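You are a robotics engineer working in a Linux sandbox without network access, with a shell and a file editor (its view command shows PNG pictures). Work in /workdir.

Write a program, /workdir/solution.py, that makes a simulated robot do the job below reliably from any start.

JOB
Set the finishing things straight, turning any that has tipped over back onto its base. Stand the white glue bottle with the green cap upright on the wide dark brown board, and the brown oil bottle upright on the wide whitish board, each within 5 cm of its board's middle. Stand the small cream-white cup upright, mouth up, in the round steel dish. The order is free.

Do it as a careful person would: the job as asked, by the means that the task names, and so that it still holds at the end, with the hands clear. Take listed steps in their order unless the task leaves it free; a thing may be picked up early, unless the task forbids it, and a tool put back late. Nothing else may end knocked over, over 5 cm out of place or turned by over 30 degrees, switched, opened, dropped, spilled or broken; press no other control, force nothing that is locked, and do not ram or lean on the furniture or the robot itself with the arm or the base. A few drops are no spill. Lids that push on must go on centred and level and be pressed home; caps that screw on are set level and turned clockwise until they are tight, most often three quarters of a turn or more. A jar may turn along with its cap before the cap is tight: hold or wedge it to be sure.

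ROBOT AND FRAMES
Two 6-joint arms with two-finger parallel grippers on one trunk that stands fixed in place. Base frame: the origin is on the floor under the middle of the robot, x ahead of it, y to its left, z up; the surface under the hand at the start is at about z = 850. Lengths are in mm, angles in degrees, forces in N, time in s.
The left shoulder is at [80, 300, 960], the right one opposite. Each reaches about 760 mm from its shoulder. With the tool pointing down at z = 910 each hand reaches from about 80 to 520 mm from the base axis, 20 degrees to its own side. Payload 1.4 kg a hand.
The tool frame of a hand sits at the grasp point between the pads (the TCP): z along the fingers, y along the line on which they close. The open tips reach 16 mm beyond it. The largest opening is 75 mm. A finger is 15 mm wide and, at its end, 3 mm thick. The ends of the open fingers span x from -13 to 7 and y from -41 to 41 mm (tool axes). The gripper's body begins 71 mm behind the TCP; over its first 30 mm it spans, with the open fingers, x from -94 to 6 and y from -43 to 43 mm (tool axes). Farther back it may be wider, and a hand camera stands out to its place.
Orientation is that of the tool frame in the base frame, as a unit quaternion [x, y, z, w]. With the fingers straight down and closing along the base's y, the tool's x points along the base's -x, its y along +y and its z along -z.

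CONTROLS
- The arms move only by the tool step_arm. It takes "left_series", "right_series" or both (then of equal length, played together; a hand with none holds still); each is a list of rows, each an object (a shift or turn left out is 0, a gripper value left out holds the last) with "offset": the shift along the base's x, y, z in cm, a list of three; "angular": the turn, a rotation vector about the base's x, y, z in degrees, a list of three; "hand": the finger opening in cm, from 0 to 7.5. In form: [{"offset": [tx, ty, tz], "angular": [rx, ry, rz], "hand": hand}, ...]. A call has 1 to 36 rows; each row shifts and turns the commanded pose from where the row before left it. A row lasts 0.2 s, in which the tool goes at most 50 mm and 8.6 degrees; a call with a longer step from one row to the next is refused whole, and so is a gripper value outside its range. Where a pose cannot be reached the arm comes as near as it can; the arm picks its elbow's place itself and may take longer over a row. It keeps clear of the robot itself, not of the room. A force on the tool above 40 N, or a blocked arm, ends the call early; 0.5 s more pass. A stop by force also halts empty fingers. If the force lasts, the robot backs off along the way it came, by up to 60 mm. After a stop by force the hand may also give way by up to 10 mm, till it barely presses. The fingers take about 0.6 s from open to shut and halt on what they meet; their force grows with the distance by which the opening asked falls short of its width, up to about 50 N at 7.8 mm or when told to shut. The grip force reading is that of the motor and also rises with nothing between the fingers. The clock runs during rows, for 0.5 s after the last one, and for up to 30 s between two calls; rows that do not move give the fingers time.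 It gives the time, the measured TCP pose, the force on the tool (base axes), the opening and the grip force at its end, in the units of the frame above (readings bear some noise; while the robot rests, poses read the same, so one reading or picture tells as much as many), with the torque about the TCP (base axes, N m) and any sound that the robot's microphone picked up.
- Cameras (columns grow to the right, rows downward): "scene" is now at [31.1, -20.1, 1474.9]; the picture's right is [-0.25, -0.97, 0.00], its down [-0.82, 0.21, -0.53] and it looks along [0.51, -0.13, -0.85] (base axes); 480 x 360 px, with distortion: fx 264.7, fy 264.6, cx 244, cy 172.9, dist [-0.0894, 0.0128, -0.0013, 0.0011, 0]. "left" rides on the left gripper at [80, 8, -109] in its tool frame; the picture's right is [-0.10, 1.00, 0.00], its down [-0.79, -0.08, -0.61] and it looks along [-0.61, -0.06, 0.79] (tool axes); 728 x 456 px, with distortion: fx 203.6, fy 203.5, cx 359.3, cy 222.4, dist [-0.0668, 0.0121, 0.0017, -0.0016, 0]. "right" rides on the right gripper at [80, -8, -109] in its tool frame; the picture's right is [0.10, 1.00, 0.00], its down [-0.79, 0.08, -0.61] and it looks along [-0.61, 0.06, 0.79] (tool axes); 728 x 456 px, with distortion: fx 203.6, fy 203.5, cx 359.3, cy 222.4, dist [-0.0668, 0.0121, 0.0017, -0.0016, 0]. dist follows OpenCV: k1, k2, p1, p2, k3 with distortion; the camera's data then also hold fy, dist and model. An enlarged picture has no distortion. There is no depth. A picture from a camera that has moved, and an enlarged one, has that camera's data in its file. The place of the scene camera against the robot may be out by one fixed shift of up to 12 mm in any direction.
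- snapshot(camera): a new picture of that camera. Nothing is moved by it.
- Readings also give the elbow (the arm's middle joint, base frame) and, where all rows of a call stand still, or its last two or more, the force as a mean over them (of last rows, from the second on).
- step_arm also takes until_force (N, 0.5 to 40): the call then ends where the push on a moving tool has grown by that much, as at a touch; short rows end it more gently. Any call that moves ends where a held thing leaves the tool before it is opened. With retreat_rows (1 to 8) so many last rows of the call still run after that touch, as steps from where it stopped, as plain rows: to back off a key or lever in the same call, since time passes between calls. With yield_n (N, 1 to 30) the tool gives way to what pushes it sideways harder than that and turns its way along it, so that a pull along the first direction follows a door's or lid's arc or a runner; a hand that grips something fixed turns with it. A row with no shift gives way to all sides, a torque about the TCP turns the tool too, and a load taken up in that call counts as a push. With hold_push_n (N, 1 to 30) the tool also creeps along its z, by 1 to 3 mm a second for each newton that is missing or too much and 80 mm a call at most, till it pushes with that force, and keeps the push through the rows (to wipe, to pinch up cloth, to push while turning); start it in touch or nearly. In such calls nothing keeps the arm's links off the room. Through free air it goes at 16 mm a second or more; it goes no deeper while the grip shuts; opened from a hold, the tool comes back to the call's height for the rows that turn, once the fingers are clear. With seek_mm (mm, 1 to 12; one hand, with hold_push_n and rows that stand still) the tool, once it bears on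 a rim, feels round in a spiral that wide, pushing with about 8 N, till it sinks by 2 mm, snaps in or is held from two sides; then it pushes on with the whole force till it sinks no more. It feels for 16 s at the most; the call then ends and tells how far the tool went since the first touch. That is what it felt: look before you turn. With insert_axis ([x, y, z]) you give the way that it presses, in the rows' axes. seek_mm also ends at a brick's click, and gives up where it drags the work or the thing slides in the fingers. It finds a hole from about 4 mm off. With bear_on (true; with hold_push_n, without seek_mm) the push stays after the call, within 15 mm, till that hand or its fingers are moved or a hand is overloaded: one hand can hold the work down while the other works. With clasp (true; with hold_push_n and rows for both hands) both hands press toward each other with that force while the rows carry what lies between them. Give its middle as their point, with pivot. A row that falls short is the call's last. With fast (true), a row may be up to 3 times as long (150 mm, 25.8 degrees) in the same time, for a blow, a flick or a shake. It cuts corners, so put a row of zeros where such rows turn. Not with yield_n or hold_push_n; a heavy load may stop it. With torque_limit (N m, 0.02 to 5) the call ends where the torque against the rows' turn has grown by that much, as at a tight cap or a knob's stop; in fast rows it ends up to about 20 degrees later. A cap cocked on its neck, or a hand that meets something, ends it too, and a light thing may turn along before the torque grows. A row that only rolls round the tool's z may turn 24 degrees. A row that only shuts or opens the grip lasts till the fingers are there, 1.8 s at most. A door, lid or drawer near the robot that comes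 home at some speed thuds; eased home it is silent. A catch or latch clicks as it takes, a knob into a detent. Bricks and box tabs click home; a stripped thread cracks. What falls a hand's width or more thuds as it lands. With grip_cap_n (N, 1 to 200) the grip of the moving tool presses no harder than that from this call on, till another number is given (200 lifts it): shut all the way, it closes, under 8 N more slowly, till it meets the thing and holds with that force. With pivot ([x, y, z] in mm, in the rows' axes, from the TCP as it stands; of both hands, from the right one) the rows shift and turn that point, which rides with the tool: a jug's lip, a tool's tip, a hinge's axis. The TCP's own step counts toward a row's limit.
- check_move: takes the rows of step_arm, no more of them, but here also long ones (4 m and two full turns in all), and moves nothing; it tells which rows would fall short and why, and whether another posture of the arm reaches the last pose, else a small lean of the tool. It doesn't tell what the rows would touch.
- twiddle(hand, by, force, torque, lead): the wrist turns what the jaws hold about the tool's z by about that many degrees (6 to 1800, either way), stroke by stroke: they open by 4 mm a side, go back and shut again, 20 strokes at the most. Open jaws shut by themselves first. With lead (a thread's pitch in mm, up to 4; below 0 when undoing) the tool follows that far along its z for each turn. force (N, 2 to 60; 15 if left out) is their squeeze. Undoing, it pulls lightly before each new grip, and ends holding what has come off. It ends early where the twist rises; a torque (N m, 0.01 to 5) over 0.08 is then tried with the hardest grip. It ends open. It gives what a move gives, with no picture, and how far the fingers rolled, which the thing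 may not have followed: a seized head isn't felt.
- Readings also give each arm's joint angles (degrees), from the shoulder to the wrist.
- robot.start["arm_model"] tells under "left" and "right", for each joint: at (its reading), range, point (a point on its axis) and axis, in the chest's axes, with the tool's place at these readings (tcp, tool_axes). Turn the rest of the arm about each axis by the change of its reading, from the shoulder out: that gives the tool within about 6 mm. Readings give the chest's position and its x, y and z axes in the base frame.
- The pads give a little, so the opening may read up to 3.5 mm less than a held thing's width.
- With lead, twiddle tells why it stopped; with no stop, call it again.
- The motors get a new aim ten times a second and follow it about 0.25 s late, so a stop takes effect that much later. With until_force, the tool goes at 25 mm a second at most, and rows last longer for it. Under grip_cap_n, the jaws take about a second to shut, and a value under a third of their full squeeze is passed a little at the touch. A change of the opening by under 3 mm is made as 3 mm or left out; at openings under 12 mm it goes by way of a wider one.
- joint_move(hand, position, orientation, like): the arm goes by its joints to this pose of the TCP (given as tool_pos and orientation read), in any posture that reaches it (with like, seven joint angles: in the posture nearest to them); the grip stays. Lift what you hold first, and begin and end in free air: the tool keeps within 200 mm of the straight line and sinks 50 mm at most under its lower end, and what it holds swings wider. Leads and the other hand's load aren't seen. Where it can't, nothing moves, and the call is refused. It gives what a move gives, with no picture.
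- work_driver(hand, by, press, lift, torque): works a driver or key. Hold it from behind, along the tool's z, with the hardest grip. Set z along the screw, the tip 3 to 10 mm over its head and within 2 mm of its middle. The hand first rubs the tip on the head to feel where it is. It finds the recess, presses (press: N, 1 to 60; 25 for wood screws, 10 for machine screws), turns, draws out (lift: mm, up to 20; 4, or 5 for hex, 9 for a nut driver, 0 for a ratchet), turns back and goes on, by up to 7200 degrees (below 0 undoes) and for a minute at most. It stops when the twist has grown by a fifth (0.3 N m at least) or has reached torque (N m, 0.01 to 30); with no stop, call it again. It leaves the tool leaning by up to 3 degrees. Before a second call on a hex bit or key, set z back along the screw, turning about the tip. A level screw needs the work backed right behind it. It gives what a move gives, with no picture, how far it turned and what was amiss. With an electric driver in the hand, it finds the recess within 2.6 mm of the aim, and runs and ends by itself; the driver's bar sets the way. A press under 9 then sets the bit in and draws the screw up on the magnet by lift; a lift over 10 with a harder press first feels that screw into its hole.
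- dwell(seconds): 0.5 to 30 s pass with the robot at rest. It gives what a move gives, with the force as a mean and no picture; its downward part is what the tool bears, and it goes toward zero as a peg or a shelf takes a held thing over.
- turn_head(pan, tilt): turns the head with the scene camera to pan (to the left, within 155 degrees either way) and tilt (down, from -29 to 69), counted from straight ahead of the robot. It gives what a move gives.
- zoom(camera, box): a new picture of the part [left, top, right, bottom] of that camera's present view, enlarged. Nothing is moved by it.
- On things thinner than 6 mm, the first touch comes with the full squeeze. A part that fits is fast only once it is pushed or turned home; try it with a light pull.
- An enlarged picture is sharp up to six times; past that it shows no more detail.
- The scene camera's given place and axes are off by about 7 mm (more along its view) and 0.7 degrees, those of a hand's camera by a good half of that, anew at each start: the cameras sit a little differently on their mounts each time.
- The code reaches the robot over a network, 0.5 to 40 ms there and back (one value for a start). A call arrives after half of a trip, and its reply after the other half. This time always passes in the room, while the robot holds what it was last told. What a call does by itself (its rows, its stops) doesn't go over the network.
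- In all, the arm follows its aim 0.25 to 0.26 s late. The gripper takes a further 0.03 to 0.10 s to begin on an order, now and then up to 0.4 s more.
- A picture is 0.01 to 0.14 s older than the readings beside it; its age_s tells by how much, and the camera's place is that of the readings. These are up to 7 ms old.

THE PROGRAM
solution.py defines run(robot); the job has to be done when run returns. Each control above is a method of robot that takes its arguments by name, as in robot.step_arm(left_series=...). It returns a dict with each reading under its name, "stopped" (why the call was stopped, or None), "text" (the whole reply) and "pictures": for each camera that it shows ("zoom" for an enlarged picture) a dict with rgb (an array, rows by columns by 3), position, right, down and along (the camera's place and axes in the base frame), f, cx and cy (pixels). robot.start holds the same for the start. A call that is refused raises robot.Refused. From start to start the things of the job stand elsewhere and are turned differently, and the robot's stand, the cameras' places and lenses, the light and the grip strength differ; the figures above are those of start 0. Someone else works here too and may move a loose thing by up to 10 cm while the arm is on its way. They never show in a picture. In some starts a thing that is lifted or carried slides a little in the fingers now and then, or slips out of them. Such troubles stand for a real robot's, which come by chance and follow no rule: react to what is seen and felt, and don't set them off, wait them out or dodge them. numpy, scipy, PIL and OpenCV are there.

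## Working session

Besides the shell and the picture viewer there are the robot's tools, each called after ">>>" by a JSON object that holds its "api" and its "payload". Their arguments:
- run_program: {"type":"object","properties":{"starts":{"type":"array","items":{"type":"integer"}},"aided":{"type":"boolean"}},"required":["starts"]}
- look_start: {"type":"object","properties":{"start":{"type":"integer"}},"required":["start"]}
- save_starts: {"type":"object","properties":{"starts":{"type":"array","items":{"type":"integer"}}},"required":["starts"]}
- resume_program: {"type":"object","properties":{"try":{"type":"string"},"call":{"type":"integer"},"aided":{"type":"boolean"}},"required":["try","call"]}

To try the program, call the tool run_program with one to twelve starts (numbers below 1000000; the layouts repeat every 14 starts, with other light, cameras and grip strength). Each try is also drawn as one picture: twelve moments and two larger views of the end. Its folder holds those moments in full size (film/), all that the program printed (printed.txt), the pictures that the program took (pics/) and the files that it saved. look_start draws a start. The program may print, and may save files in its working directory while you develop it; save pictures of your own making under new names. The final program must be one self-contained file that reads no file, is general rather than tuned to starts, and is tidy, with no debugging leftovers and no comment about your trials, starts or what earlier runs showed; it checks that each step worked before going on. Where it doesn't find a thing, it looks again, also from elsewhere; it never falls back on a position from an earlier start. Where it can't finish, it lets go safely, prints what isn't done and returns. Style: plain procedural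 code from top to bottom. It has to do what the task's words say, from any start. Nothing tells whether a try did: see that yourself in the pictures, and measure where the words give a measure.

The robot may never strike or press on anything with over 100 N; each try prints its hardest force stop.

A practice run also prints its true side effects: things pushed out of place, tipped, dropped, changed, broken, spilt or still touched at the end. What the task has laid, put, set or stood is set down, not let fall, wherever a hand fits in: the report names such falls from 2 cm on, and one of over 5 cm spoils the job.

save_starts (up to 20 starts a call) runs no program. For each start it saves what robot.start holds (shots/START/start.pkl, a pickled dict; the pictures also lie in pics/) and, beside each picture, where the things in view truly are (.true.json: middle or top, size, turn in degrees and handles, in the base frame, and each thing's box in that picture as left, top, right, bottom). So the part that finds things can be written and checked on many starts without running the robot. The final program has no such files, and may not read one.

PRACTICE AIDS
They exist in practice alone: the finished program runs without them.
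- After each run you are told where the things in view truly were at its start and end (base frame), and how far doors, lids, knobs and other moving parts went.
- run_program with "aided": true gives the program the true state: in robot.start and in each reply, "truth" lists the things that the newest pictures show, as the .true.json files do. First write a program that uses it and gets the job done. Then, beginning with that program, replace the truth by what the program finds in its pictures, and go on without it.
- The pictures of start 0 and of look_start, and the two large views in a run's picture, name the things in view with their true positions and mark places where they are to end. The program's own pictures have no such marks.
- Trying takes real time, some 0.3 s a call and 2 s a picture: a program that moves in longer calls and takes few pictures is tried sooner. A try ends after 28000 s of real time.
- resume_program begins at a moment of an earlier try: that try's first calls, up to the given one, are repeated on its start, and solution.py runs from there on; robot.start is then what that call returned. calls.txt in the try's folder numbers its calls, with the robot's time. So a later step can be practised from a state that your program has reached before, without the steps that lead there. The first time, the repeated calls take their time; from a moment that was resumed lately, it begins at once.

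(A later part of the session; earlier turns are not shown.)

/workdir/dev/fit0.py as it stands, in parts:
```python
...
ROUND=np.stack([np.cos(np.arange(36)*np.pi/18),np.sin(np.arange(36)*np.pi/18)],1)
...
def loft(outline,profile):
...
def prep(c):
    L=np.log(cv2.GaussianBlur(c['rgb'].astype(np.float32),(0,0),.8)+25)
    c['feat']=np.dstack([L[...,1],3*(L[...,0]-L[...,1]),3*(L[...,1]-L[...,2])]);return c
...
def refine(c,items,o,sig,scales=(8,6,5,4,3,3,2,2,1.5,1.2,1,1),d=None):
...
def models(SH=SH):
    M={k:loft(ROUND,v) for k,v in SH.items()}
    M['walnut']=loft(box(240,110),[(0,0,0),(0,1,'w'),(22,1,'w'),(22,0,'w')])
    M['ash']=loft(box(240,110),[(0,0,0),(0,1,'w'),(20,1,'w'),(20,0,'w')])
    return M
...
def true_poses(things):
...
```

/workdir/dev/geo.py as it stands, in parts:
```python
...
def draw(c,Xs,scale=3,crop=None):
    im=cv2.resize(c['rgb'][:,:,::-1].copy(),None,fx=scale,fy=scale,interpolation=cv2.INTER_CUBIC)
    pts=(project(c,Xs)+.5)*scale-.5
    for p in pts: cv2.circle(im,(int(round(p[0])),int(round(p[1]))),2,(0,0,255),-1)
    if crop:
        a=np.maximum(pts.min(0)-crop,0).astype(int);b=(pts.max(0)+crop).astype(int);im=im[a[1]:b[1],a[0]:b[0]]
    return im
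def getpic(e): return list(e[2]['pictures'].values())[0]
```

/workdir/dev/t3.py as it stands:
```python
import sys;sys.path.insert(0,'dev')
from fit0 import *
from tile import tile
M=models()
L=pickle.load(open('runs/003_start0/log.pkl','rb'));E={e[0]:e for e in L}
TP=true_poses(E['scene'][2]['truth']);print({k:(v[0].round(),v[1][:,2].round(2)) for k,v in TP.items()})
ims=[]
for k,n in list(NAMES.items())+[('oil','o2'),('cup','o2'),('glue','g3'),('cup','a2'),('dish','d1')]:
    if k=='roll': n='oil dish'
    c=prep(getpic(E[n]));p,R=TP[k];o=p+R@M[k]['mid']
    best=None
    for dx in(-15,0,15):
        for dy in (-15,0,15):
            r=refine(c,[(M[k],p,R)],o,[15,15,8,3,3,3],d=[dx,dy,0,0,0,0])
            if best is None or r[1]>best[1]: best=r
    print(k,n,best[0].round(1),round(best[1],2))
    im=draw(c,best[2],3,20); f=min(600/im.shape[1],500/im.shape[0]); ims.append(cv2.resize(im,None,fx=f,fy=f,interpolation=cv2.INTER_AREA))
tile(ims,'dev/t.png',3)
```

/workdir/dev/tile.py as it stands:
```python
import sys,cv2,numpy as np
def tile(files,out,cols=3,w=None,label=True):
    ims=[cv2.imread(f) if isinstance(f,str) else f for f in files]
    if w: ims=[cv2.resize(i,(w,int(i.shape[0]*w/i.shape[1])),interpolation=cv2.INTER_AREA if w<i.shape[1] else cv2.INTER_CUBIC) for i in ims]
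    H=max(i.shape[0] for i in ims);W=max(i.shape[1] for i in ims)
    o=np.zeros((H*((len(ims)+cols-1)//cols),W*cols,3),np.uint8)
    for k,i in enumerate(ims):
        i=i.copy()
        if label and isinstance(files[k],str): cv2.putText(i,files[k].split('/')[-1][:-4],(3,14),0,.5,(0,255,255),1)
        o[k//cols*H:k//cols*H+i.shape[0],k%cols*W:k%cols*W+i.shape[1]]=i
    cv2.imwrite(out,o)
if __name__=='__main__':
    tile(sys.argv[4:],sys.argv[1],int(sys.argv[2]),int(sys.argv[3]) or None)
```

View /workdir/dev/t.png

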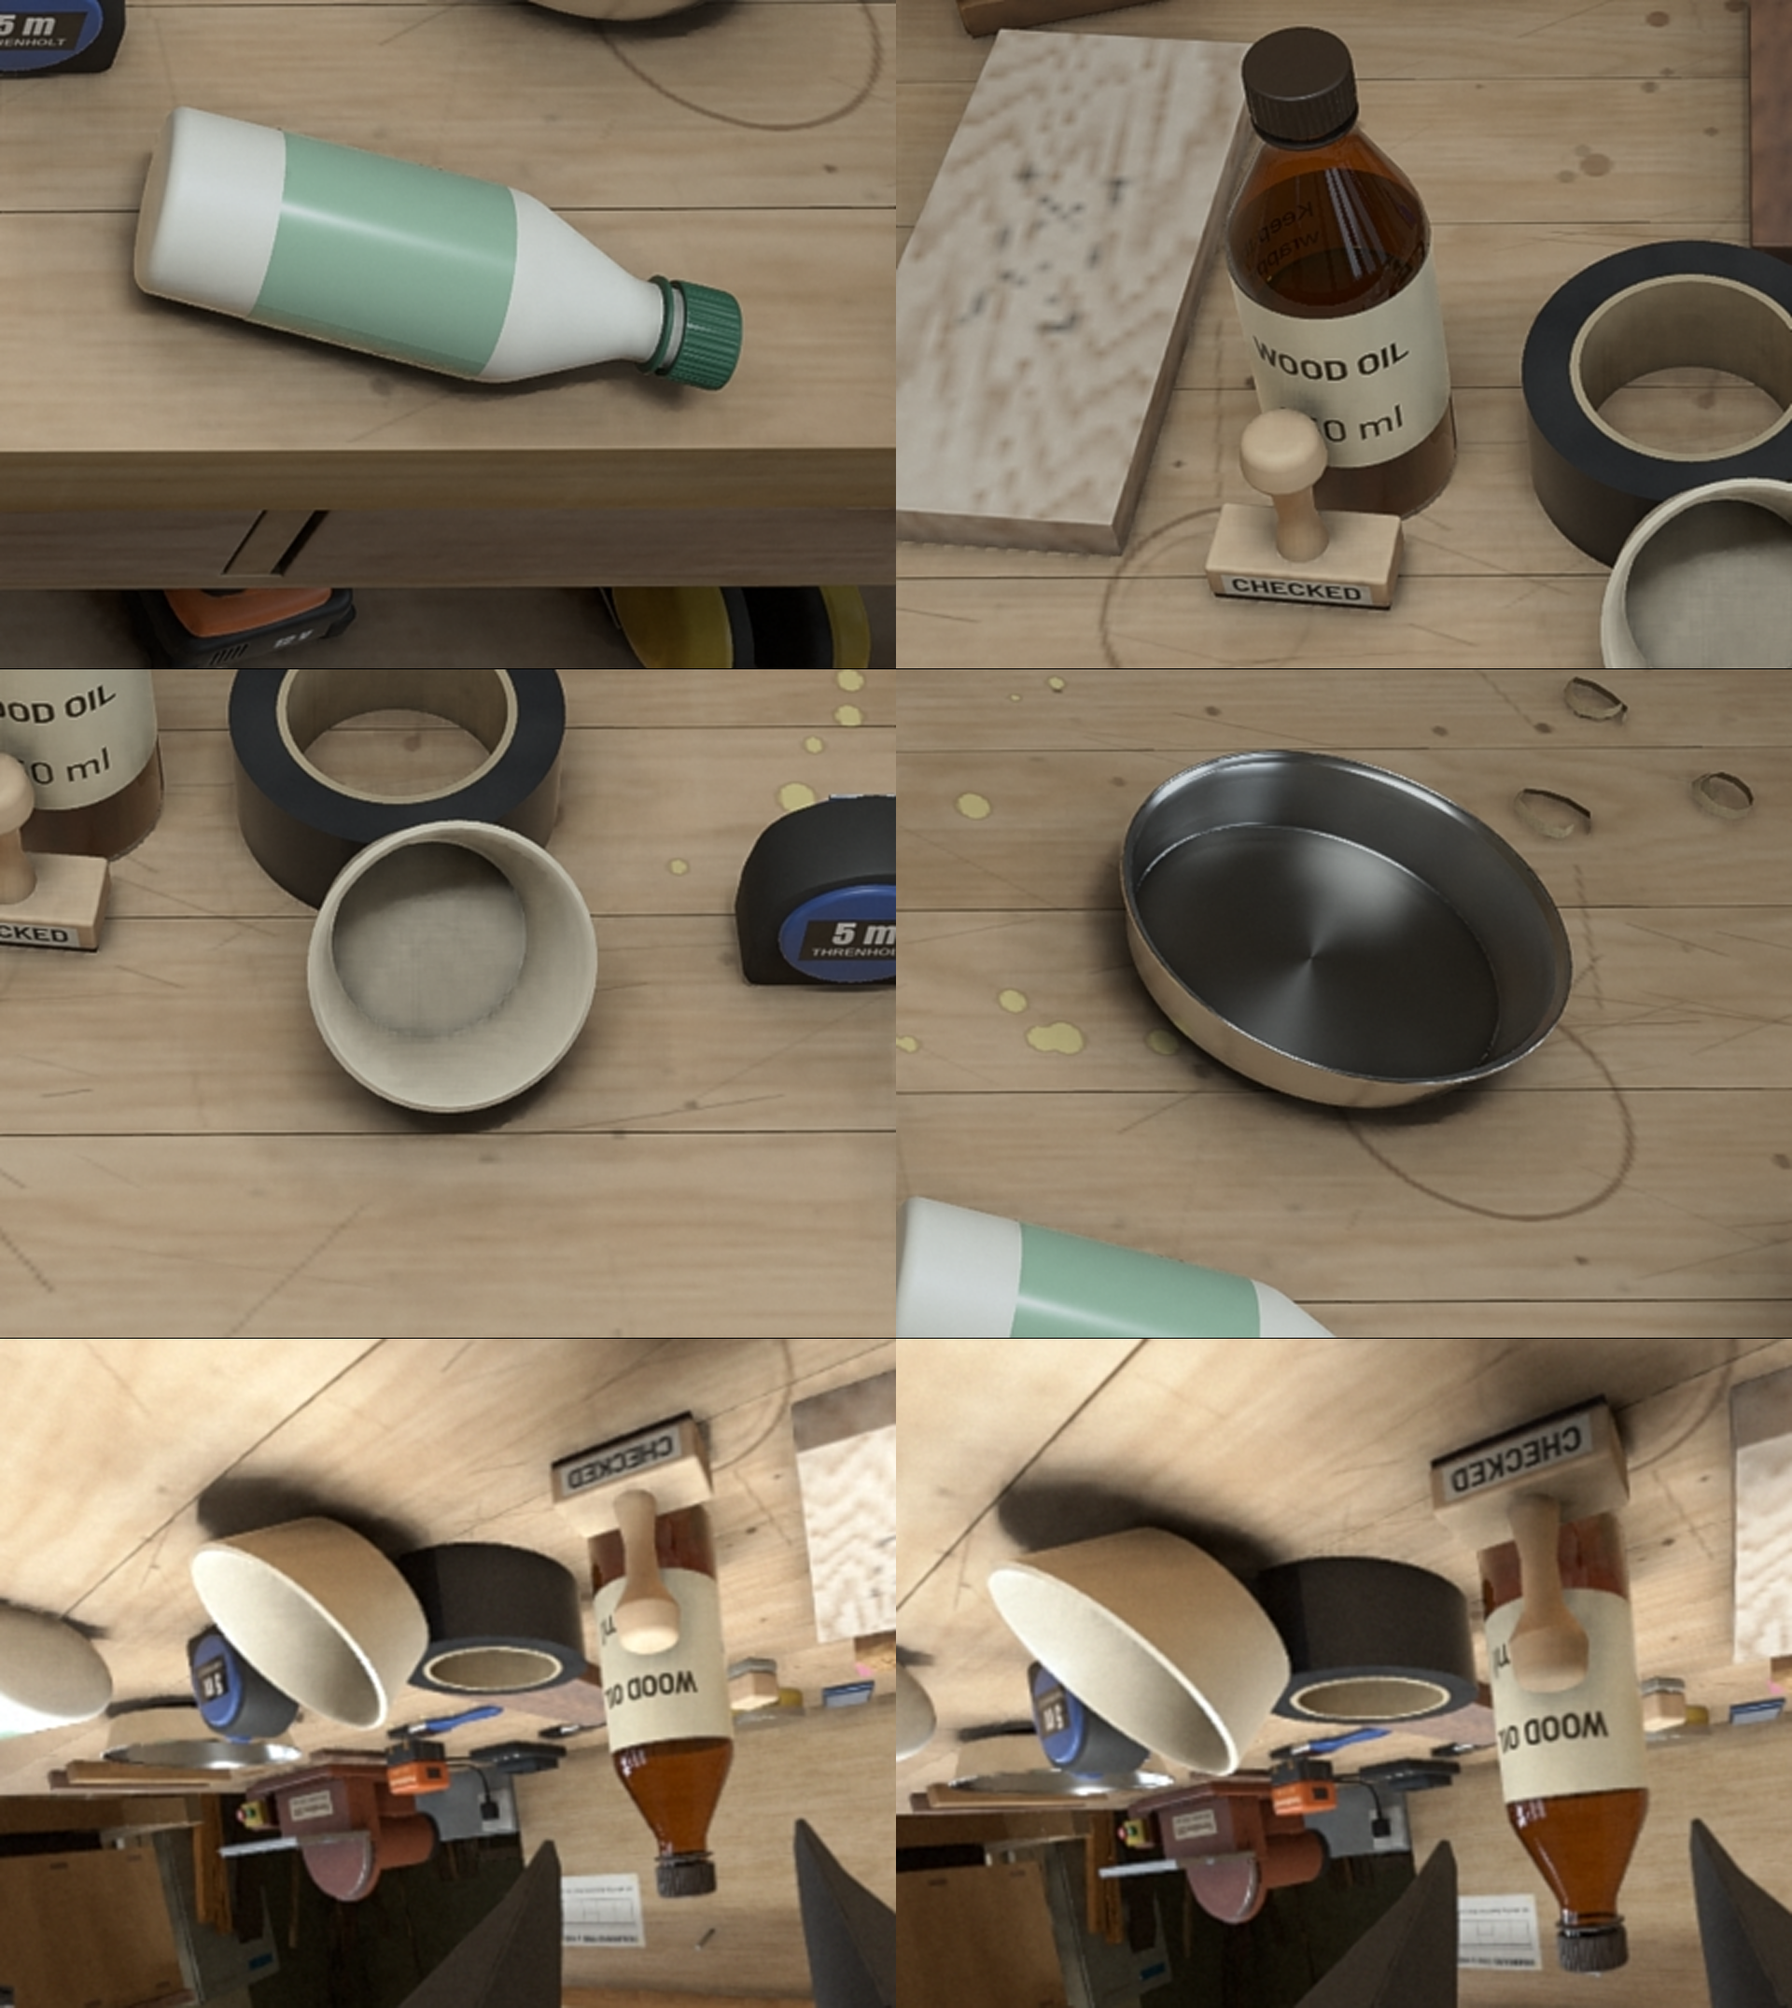

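```bash
cd /workdir; cat >> dev/fit0.py <<'E'
def all_truth(L):
    D={}
    for e in L:
        for t in e[2]['truth']+e[1]['truth']:
            if 'centre' in t: D[(t['name'],tuple(t['centre']))]=t
    return list(D.values())
E
sed -i "s/true_poses(E\['scene'\]\[2\]\['truth'\])/true_poses(all_truth(L))/; s/f=min(600\/im.shape\[1\],500\/im.shape\[0\])/f=min(480\/im.shape[1],400\/im.shape[0])/; s/'dev\/t.png',3/'dev\/t.png',4/" dev/t3.py; python3 dev/t3.py
```

```text
{'glue': (array([ 372., -192.,  880.]), array([-0.3 , -0.95,  0.  ])), 'oil': (array([514., 105., 850.]), array([ 0., -0.,  1.])), 'cup': (array([439., -22., 875.]), array([-0.72, -0.06,  0.69])), 'dish': (array([ 513., -377.,  850.]), array([0., 0., 1.])), 'roll': (array([517., -10., 850.]), array([ 0., -0.,  1.])), 'walnut': (array([714., -91., 850.]), array([0., 0., 1.])), 'ash': (array([596., 229., 850.]), array([ 0., -0.,  1.]))}
glue glue bottle [ 6.2  4.1 19.2 -5.2  1.7 -2.7] 0.52
oil oil bottle [ 4.8  3.  14.  -0.2 -0.9 -0.4] 0.39
cup oil dish [ 8.8  0.9 11.1  0.2  0.5  0.5] 0.25
dish steel parts dish [10.3 -4.1 17.5 -2.7 -1.5 -0.5] 0.41
roll oil dish [ 8.   2.6 16.5 -0.2 -0.7  0.4] 0.57
walnut walnut board [10.8  2.2 18.1 -0.4 -0.8 -0.1] 0.58
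ash ash board [ 9.1  4.1 15.4 -0.1 -1.  -0.3] 0.62
oil o2 [11.7 -3.3  3.1 -0.7  2.7 -0.1] 0.46
cup o2 [ 8.7  0.8 14.7  2.8  0.2  2.5] 0.61
glue g3 [ 7.6  0.9 -4.2  0.5 -0.2  1.1] 0.58
cup a2 [14.7  7.9  0.3  3.6  0.2  3.7] 0.62
dish d1 [ 6.5 -7.7  9.8 -0.7 -3.8  0.1] 0.47
```

View /workdir/dev/t.png

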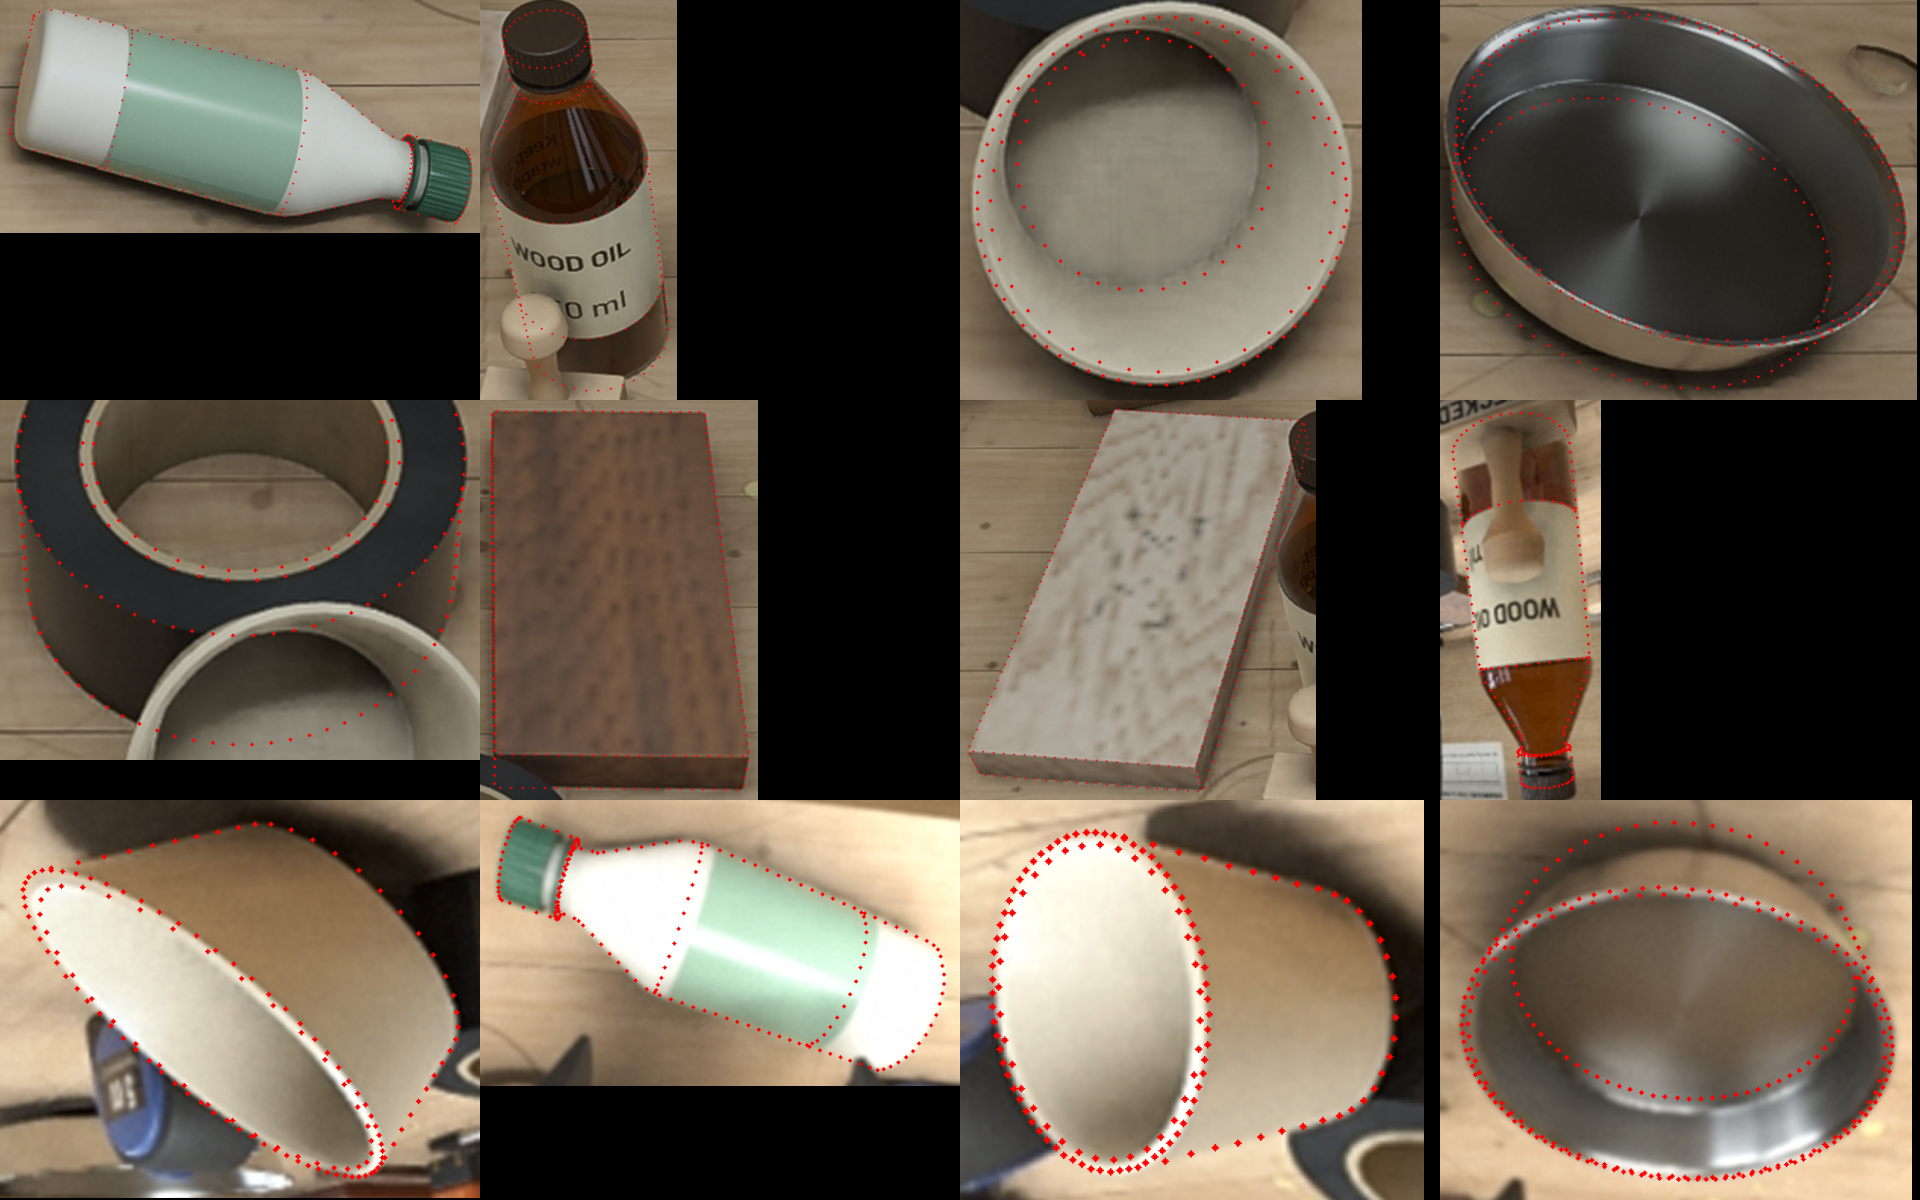

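```bash
cd /workdir; cat > dev/t4.py <<'E'
import sys;sys.path.insert(0,'dev')
from fit0 import *
from tile import tile
def mk(k,a):
    if k=='glue': return [(0,0,0),(0,30-a[0],'w'),(a[0],30,'w'),(a[1],30,'w'),(a[2],30,'g'),(a[3],a[4],'w'),(a[5],a[6],'w'),(a[7],a[8],'w'),(a[7],a[9],'c'),(a[10],a[9],'c'),(a[10],0,'c')]
    if k=='oil': return [(0,0,0),(0,32-a[0],'w'),(a[0],32,'w'),(a[1],32,'w'),(a[2],32,'g'),(a[3],a[4],'w'),(a[5],a[6],'w'),(a[7],a[8],'w'),(a[7],a[9],'c'),(a[10],a[9],'c'),(a[10],0,'c')]
    if k=='cup': return [(0,0,0),(0,a[0],'c'),(a[1],a[2],'c'),(a[1],a[3],'c'),(a[4],a[5],'c'),(a[4],0,'c')]
    if k=='dish': return [(a[6],0,0),(a[6],a[0],'c'),(a[1],a[2],'c'),(a[1],a[3],'c'),(a[4],a[5],'c'),(a[4],0,'c')]
A=dict(glue=[4,37,106,115,27.5,142,13,150,12,15,171.5],oil=[3,42,120,128,30,163,14,174,13,16,197],cup=[35,46,44,41.5,3,31,],dish=[64,41,73,71,13,62,12])
V=dict(glue=['glue bottle','g3','g2','c3'],oil=['oil bottle','o2','o1','a1'],cup=['oil dish','o2','a2','c2','c1'],dish=['steel parts dish','d1','c3','g2'])
k=sys.argv[1];a=np.array(A[k],float);views=[]
M=models();m=loft(ROUND,mk(k,a))
for s in (0,3,7):
    L=pickle.load(open(f'runs/003_start{s}/log.pkl','rb'));E={e[0]:e for e in L};TP=true_poses(all_truth(L))
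    c=prep(getpic(E['walnut board']));ds=[]
    for kk,n in[('walnut','walnut board'),('ash','ash board'),('roll','walnut board' if s else 'oil dish')]:
        c=prep(getpic(E[n]));p,R=TP[kk]
        ds.append(max((refine(c,[(M[kk],p,R)],p,[15,15,15,.5,.5,.5],d=[dx,dy,0,0,0,0]) for dx in(-15,0,15) for dy in (-15,0,15)),key=lambda r:r[1])[0])
    d0=np.median(ds,0);print(s,np.round(ds,1)[:,:3].tolist())
    for n in V[k]:
        c=prep(getpic(E[n]));p,R=TP[k];o=p+R@m['mid'];sc=len(n)>2
        if sc: p=p+d0[:3];o=o+d0[:3];sig=[2,2,2,.7,.7,.7];st=[np.zeros(6)]
        else: sig=[15,15,15,3,3,3];st=[[dx,dy,dz,0,0,0] for dx in(-12,0,12) for dy in (-12,0,12) for dz in (0,10)]
        r=max((refine(c,[(m,p,R)],o,sig,d=d) for d in st),key=lambda r:r[1])
        if r[1]>.3 or sc: views.append([c,p,R,o,sig,r[0],n])
def score(a,keep=False):
    m=loft(ROUND,mk(k,a));t=[]
    for v in views:
        r=refine(v[0],[(m,v[1],v[2])],v[3],v[4],scales=(2,1.5,1,1) if keep else (1.5,1,1),d=v[5]);t.append(r[1])
        if keep: v[5]=r[0];v.append(r[2])
    return np.mean(t)
for step in (3,2,1,1,.5):
    best=score(a,True);best=score(a)
    for i in range(len(a)):
        for sg in(1,-1):
            b=a.copy();b[i]+=sg*step*(.5 if k in('glue','oil') and i in(4,6,8,9) else 1)
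            t=score(b)
            if t>best+.0005: a,best=b,t;break
    print(step,a.tolist(),round(best,3),flush=True)
score(a,True);ims=[]
for v in views:
    print(v[6],v[5].round(1));im=draw(v[0],v[-1],3,20); f=min(400/im.shape[1],400/im.shape[0]); ims.append(cv2.resize(im,None,fx=f,fy=f,interpolation=cv2.INTER_AREA))
tile(ims[:4],f'dev/t_{k}.png',4)
E
export OMP_NUM_THREADS=1 OPENBLAS_NUM_THREADS=1; (python3 dev/t4.py glue >dev/o1; python3 dev/t4.py cup >dev/o2) & (python3 dev/t4.py oil >dev/o3; python3 dev/t4.py dish >dev/o4); wait; cat dev/o1; tail -n +4 dev/o2; tail -n +4 dev/o3; tail -n +4 dev/o4; python3 dev/tile.py dev/t.png 1 0 dev/t_{glue,oil,cup,dish}.png
```

```text
0 [[8.1, 2.7, 20.7], [7.2, 3.3, 17.6], [7.1, 2.5, 17.4]]
3 [[10.7, 7.3, 3.7], [6.8, 7.5, 1.6], [8.4, 5.5, 5.0]]
7 [[1.5, 10.8, 8.7], [-2.3, 10.0, 11.2], [0.0, 10.3, 9.3]]
3 [4.0, 34.0, 109.0, 115.0, 27.5, 142.0, 13.0, 150.0, 12.0, 13.5, 171.5] 0.638
2 [4.0, 34.0, 109.0, 115.0, 27.5, 142.0, 13.0, 150.0, 12.0, 13.5, 171.5] 0.643
1 [4.0, 34.0, 109.0, 115.0, 27.5, 142.0, 13.0, 150.0, 12.5, 13.5, 171.5] 0.647
1 [4.0, 34.0, 108.0, 115.0, 27.5, 142.0, 13.0, 150.0, 12.5, 13.5, 171.5] 0.648
0.5 [4.0, 34.0, 108.5, 115.0, 27.5, 142.5, 13.0, 150.0, 12.5, 13.75, 171.5] 0.651
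glue bottle [-1.2 -0.9  1.  -0.2  0.1  0.5]
g3 [ 7.5  0.  -4.5  1.9 -0.6  1.9]
g2 [ 7.5  4.3 -3.8  1.4 -0.5  1.3]
c3 [ 9.4  6.3 -7.2  2.2 -0.3  1.4]
glue bottle [ 3.5 -2.7  3.8 -0.3 -0.   0.8]
g3 [-0.5 -4.1  0.6 -0.5  0.  -1.5]
g2 [ 2.8 -1.6 -0.8 -2.   0.4 -1.7]
c3 [-8.3 -2.7  3.6  0.2 -0.1 -1.8]
glue bottle [-0.2 -0.7  0.7 -0.  -0.   0.2]
g3 [ 2.7  1.8  0.4  1.8 -0.2 -0.4]
g2 [ 2.7  4.8  1.2  1.4  0.1 -1. ]
c3 [-2.5  4.  -4.3  2.3 -0.3 -0.3]
3 [35.0, 46.0, 44.0, 44.5, 6.0, 31.0] 0.618
2 [35.0, 46.0, 44.0, 44.5, 6.0, 31.0] 0.616
1 [35.0, 45.0, 45.0, 44.5, 5.0, 31.0] 0.641
1 [36.0, 45.0, 45.0, 44.5, 5.0, 31.0] 0.651
0.5 [36.5, 45.5, 45.0, 44.5, 5.0, 31.5] 0.656
oil dish [-1.8 -1.5  1.6  0.2  0.5  0.2]
o2 [10.7 -3.3 14.1  2.8  0.2  2.7]
a2 [16.3  3.7 -1.3  3.9  0.4  4. ]
c2 [ 0.8  5.1  7.8  0.5 -0.5  0.4]
c1 [ 3.9  8.4 10.6  5.8 -2.4  5.7]
oil dish [-0.2 -4.3  1.3  0.2  0.3  0.2]
o2 [-3.  -2.4 17.   2.6 -4.3  2.5]
a2 [-4.7  3.6 11.   2.9 -3.7  2.7]
c2 [ 0.6 -3.4  9.6  2.9 -1.   3. ]
c1 [ 2.9 -5.4  6.3  3.3 -0.5  3.9]
oil dish [-1.7 -1.7  0.8  0.1  0.3  0.1]
o2 [-9.3  1.8  6.3  2.2 -0.5  1.9]
a2 [-4.2  1.1 14.9  2.5 -0.2  2.5]
c2 [-3.3  2.9  7.4  4.   0.1  4.4]
c1 [-1.6  3.7  8.4  1.5 -0.3  2.3]
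3 [6.0, 42.0, 120.0, 128.0, 30.0, 163.0, 14.0, 177.0, 11.5, 16.0, 197.0] 0.547
2 [8.0, 42.0, 120.0, 128.0, 31.0, 163.0, 14.0, 177.0, 11.5, 16.0, 197.0] 0.567
1 [8.0, 42.0, 120.0, 128.0, 31.0, 163.0, 14.0, 177.0, 11.5, 15.5, 197.0] 0.575
1 [8.0, 42.0, 121.0, 127.0, 31.0, 163.0, 14.0, 177.0, 11.5, 15.5, 197.0] 0.58
0.5 [8.0, 42.5, 121.0, 127.0, 31.0, 163.0, 14.0, 177.0, 11.5, 15.5, 197.0] 0.583
oil bottle [-3.8 -0.1 -2.7 -0.2 -0.8 -0. ]
o2 [ 9.5 -2.2  4.1 -2.  -0.9 -0.1]
o1 [ 9.1 -4.2  3.3 -1.8 -0.7 -0.1]
a1 [11.   0.7  4.5 -2.2 -2.1 -0. ]
oil bottle [-3.7 -2.2 -3.4 -0.3 -0.7  0. ]
o2 [-13.7   0.2  14.5   1.8  -1.4   0.1]
o1 [-5.7 -3.1  1.   1.1  0.1  0. ]
a1 [-2.8  1.7 10.3  0.5 -4.6 -0.1]
oil bottle [-3.4 -0.8 -3.2  0.1 -0.7  0. ]
o2 [-6.4 -1.  -1.  -1.2 -1.1 -0.2]
o1 [-6.2 -2.5 -0.9 -1.  -0.7  0.1]
a1 [-7.  -0.5 -2.  -1.  -1.2 -0. ]
3 [64.0, 41.0, 73.0, 74.0, 13.0, 62.0, 12.0] 0.594
2 [64.0, 43.0, 73.0, 74.0, 15.0, 62.0, 12.0] 0.616
1 [63.0, 44.0, 74.0, 74.0, 15.0, 62.0, 11.0] 0.646
1 [63.0, 44.0, 74.0, 74.0, 15.0, 62.0, 11.0] 0.647
0.5 [63.0, 44.0, 74.5, 74.0, 15.5, 62.0, 11.5] 0.664
steel parts dish [-1.3 -0.4  3.5 -0.6 -0.8  0.1]
d1 [ 9.9 -7.5  3.8 -1.5 -2.5 -0.7]
c3 [12.4  7.6 -3.7  1.4 -2.6 -0.2]
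g2 [ 9.3  6.7  2.2  0.9 -3.3 -0.6]
steel parts dish [ 2.4 -0.3  4.1 -0.5 -0.5 -0. ]
d1 [-0.1 -7.   0.2 -0.3 -0.6  0.3]
c3 [ -7.8 -10.9   0.5  -0.2  -0.2  -0.1]
g2 [ 1.  -6.  -2.7 -2.3  0.4 -0.6]
steel parts dish [-1.5  0.2  1.  -0.3 -0.4  0. ]
d1 [ 3.  -1.6  2.9  1.4 -1.4 -0.1]
c3 [-1.3  1.2 -9.2  2.2 -0.1  0.1]
g2 [ 1.3  3.1 -0.6  1.5 -1.1 -0. ]/workdir/dev/geo.py:5: RuntimeWarning: invalid value encountered in divide
  def unit(v): return v/np.linalg.norm(v,axis=-1,keepdims=True)
/workdir/dev/geo.py:5: RuntimeWarning: invalid value encountered in divide
  def unit(v): return v/np.linalg.norm(v,axis=-1,keepdims=True)
```

View /workdir/dev/t.png

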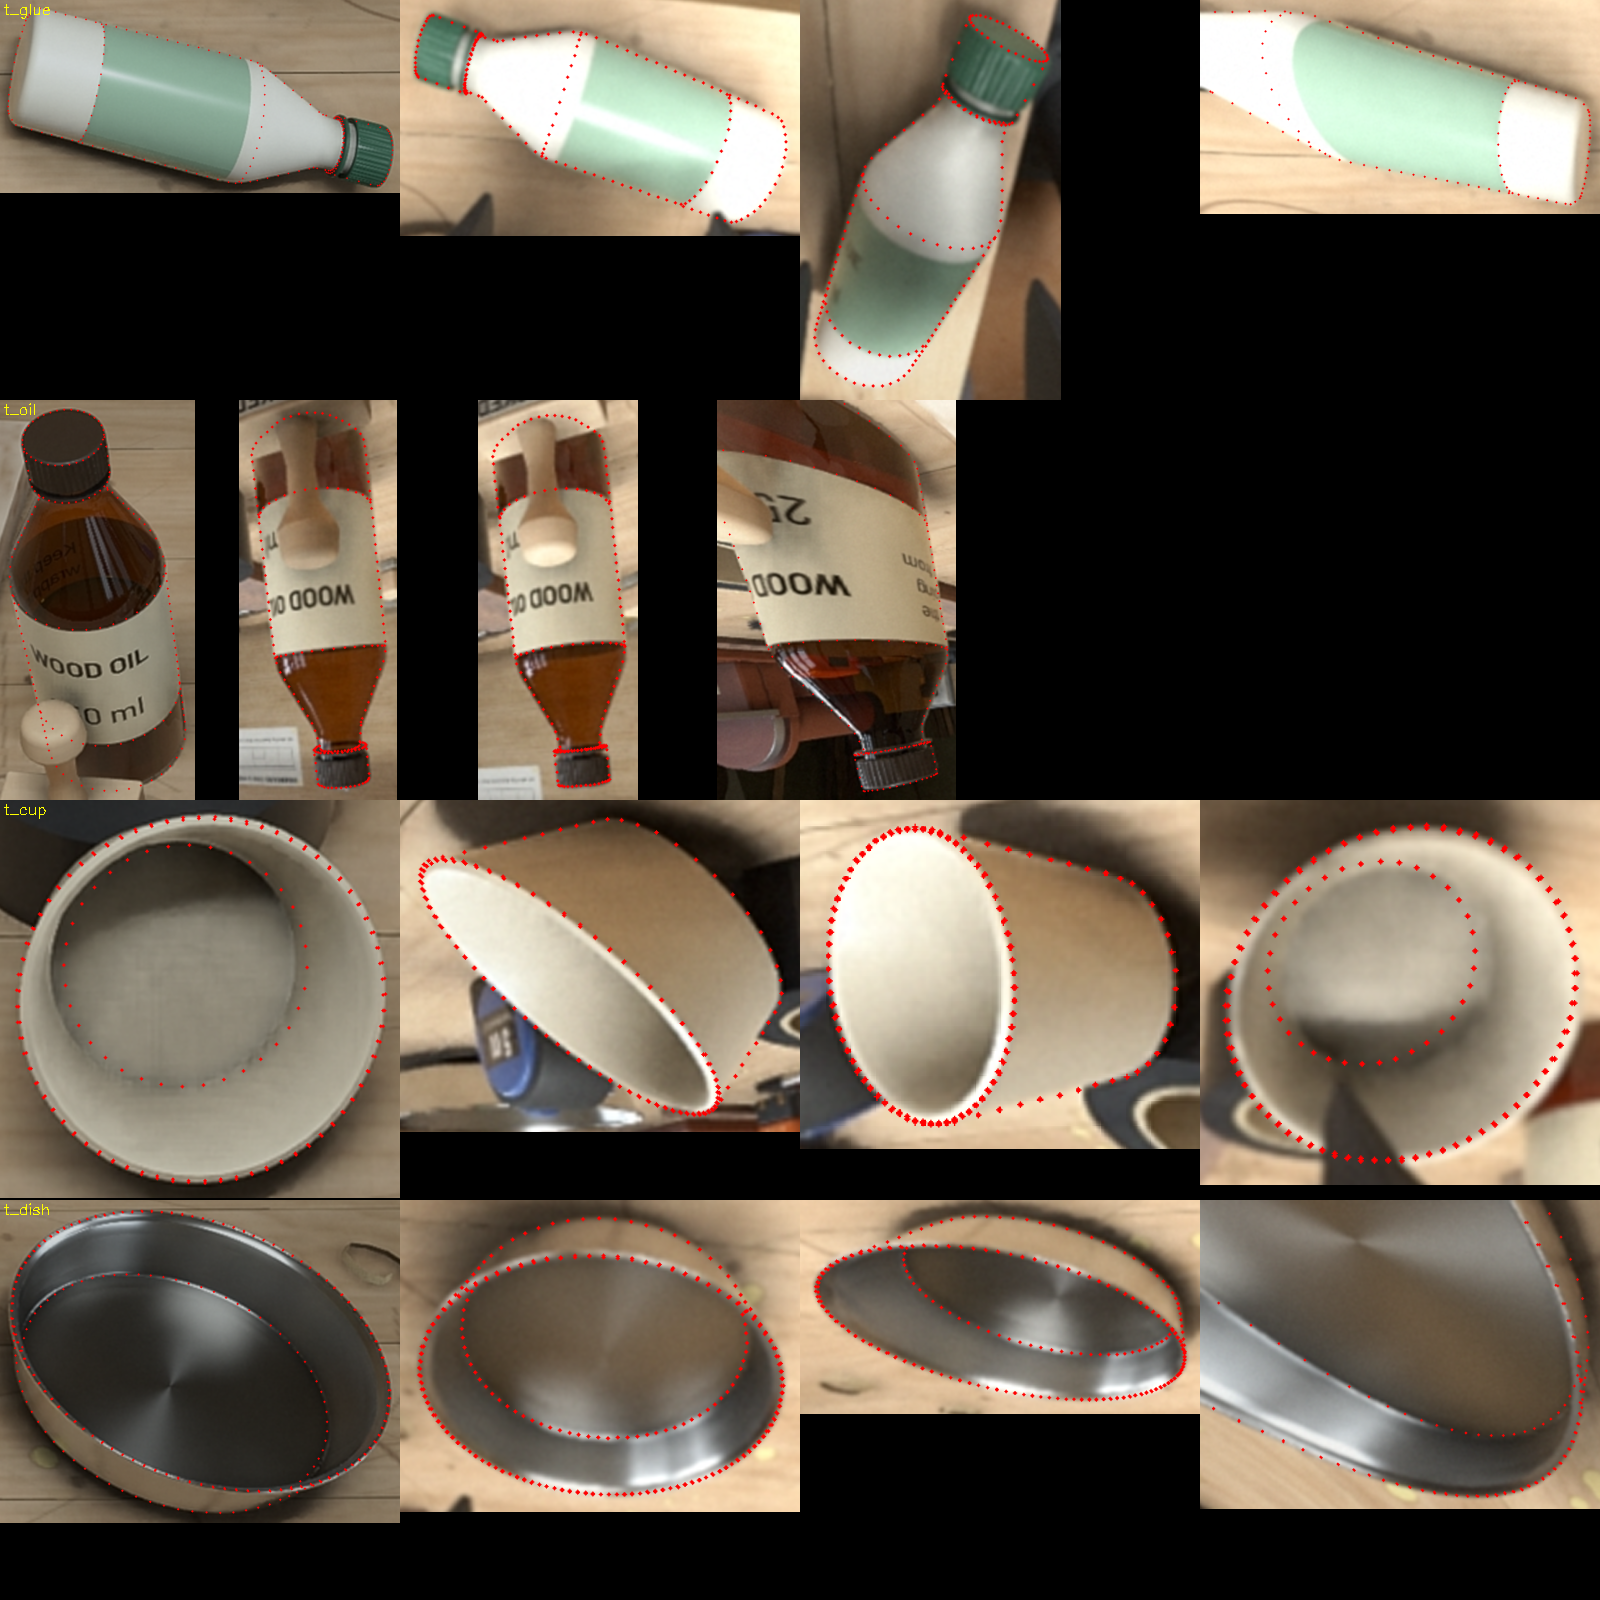

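```bash
cd /workdir; cat > dev/t5.py <<'E'
import sys;sys.path.insert(0,'dev')
from fit0 import *
from kin import *
from tile import tile
L=pickle.load(open('runs/003_start3/log.pkl','rb'));E={e[0]:e for e in L}
ims=[]
for n in ['a2','op2']:
    c=getpic(E[n]);im=(255*(c['rgb'][160:456,200:550,::-1]/255.)**.55).astype(np.uint8)
    im=cv2.resize(im,None,fx=2.5,fy=2.5,interpolation=cv2.INTER_CUBIC)
    for x in range(200,550,25): cv2.putText(im,str(x),(int((x-200)*2.5),12),0,.4,(0,0,255)); cv2.line(im,(int((x-199.5)*2.5),14),(int((x-199.5)*2.5),24),(0,0,255))
    ims.append(im)
for n in ['o2_wide','c2_wide']:
    c=getpic(E[n]);im=(255*(c['rgb'][:,:,::-1]/255.)**.7).astype(np.uint8)
    im=im[20:250,0:272] if n[0]=='o' else im[40:270,190:462]
    ims.append(cv2.resize(im,None,fx=3.2,fy=3.2,interpolation=cv2.INTER_CUBIC))
tile(ims,'dev/t.png',2)
E
python3 dev/t5.py
```

```text
(no output)
```

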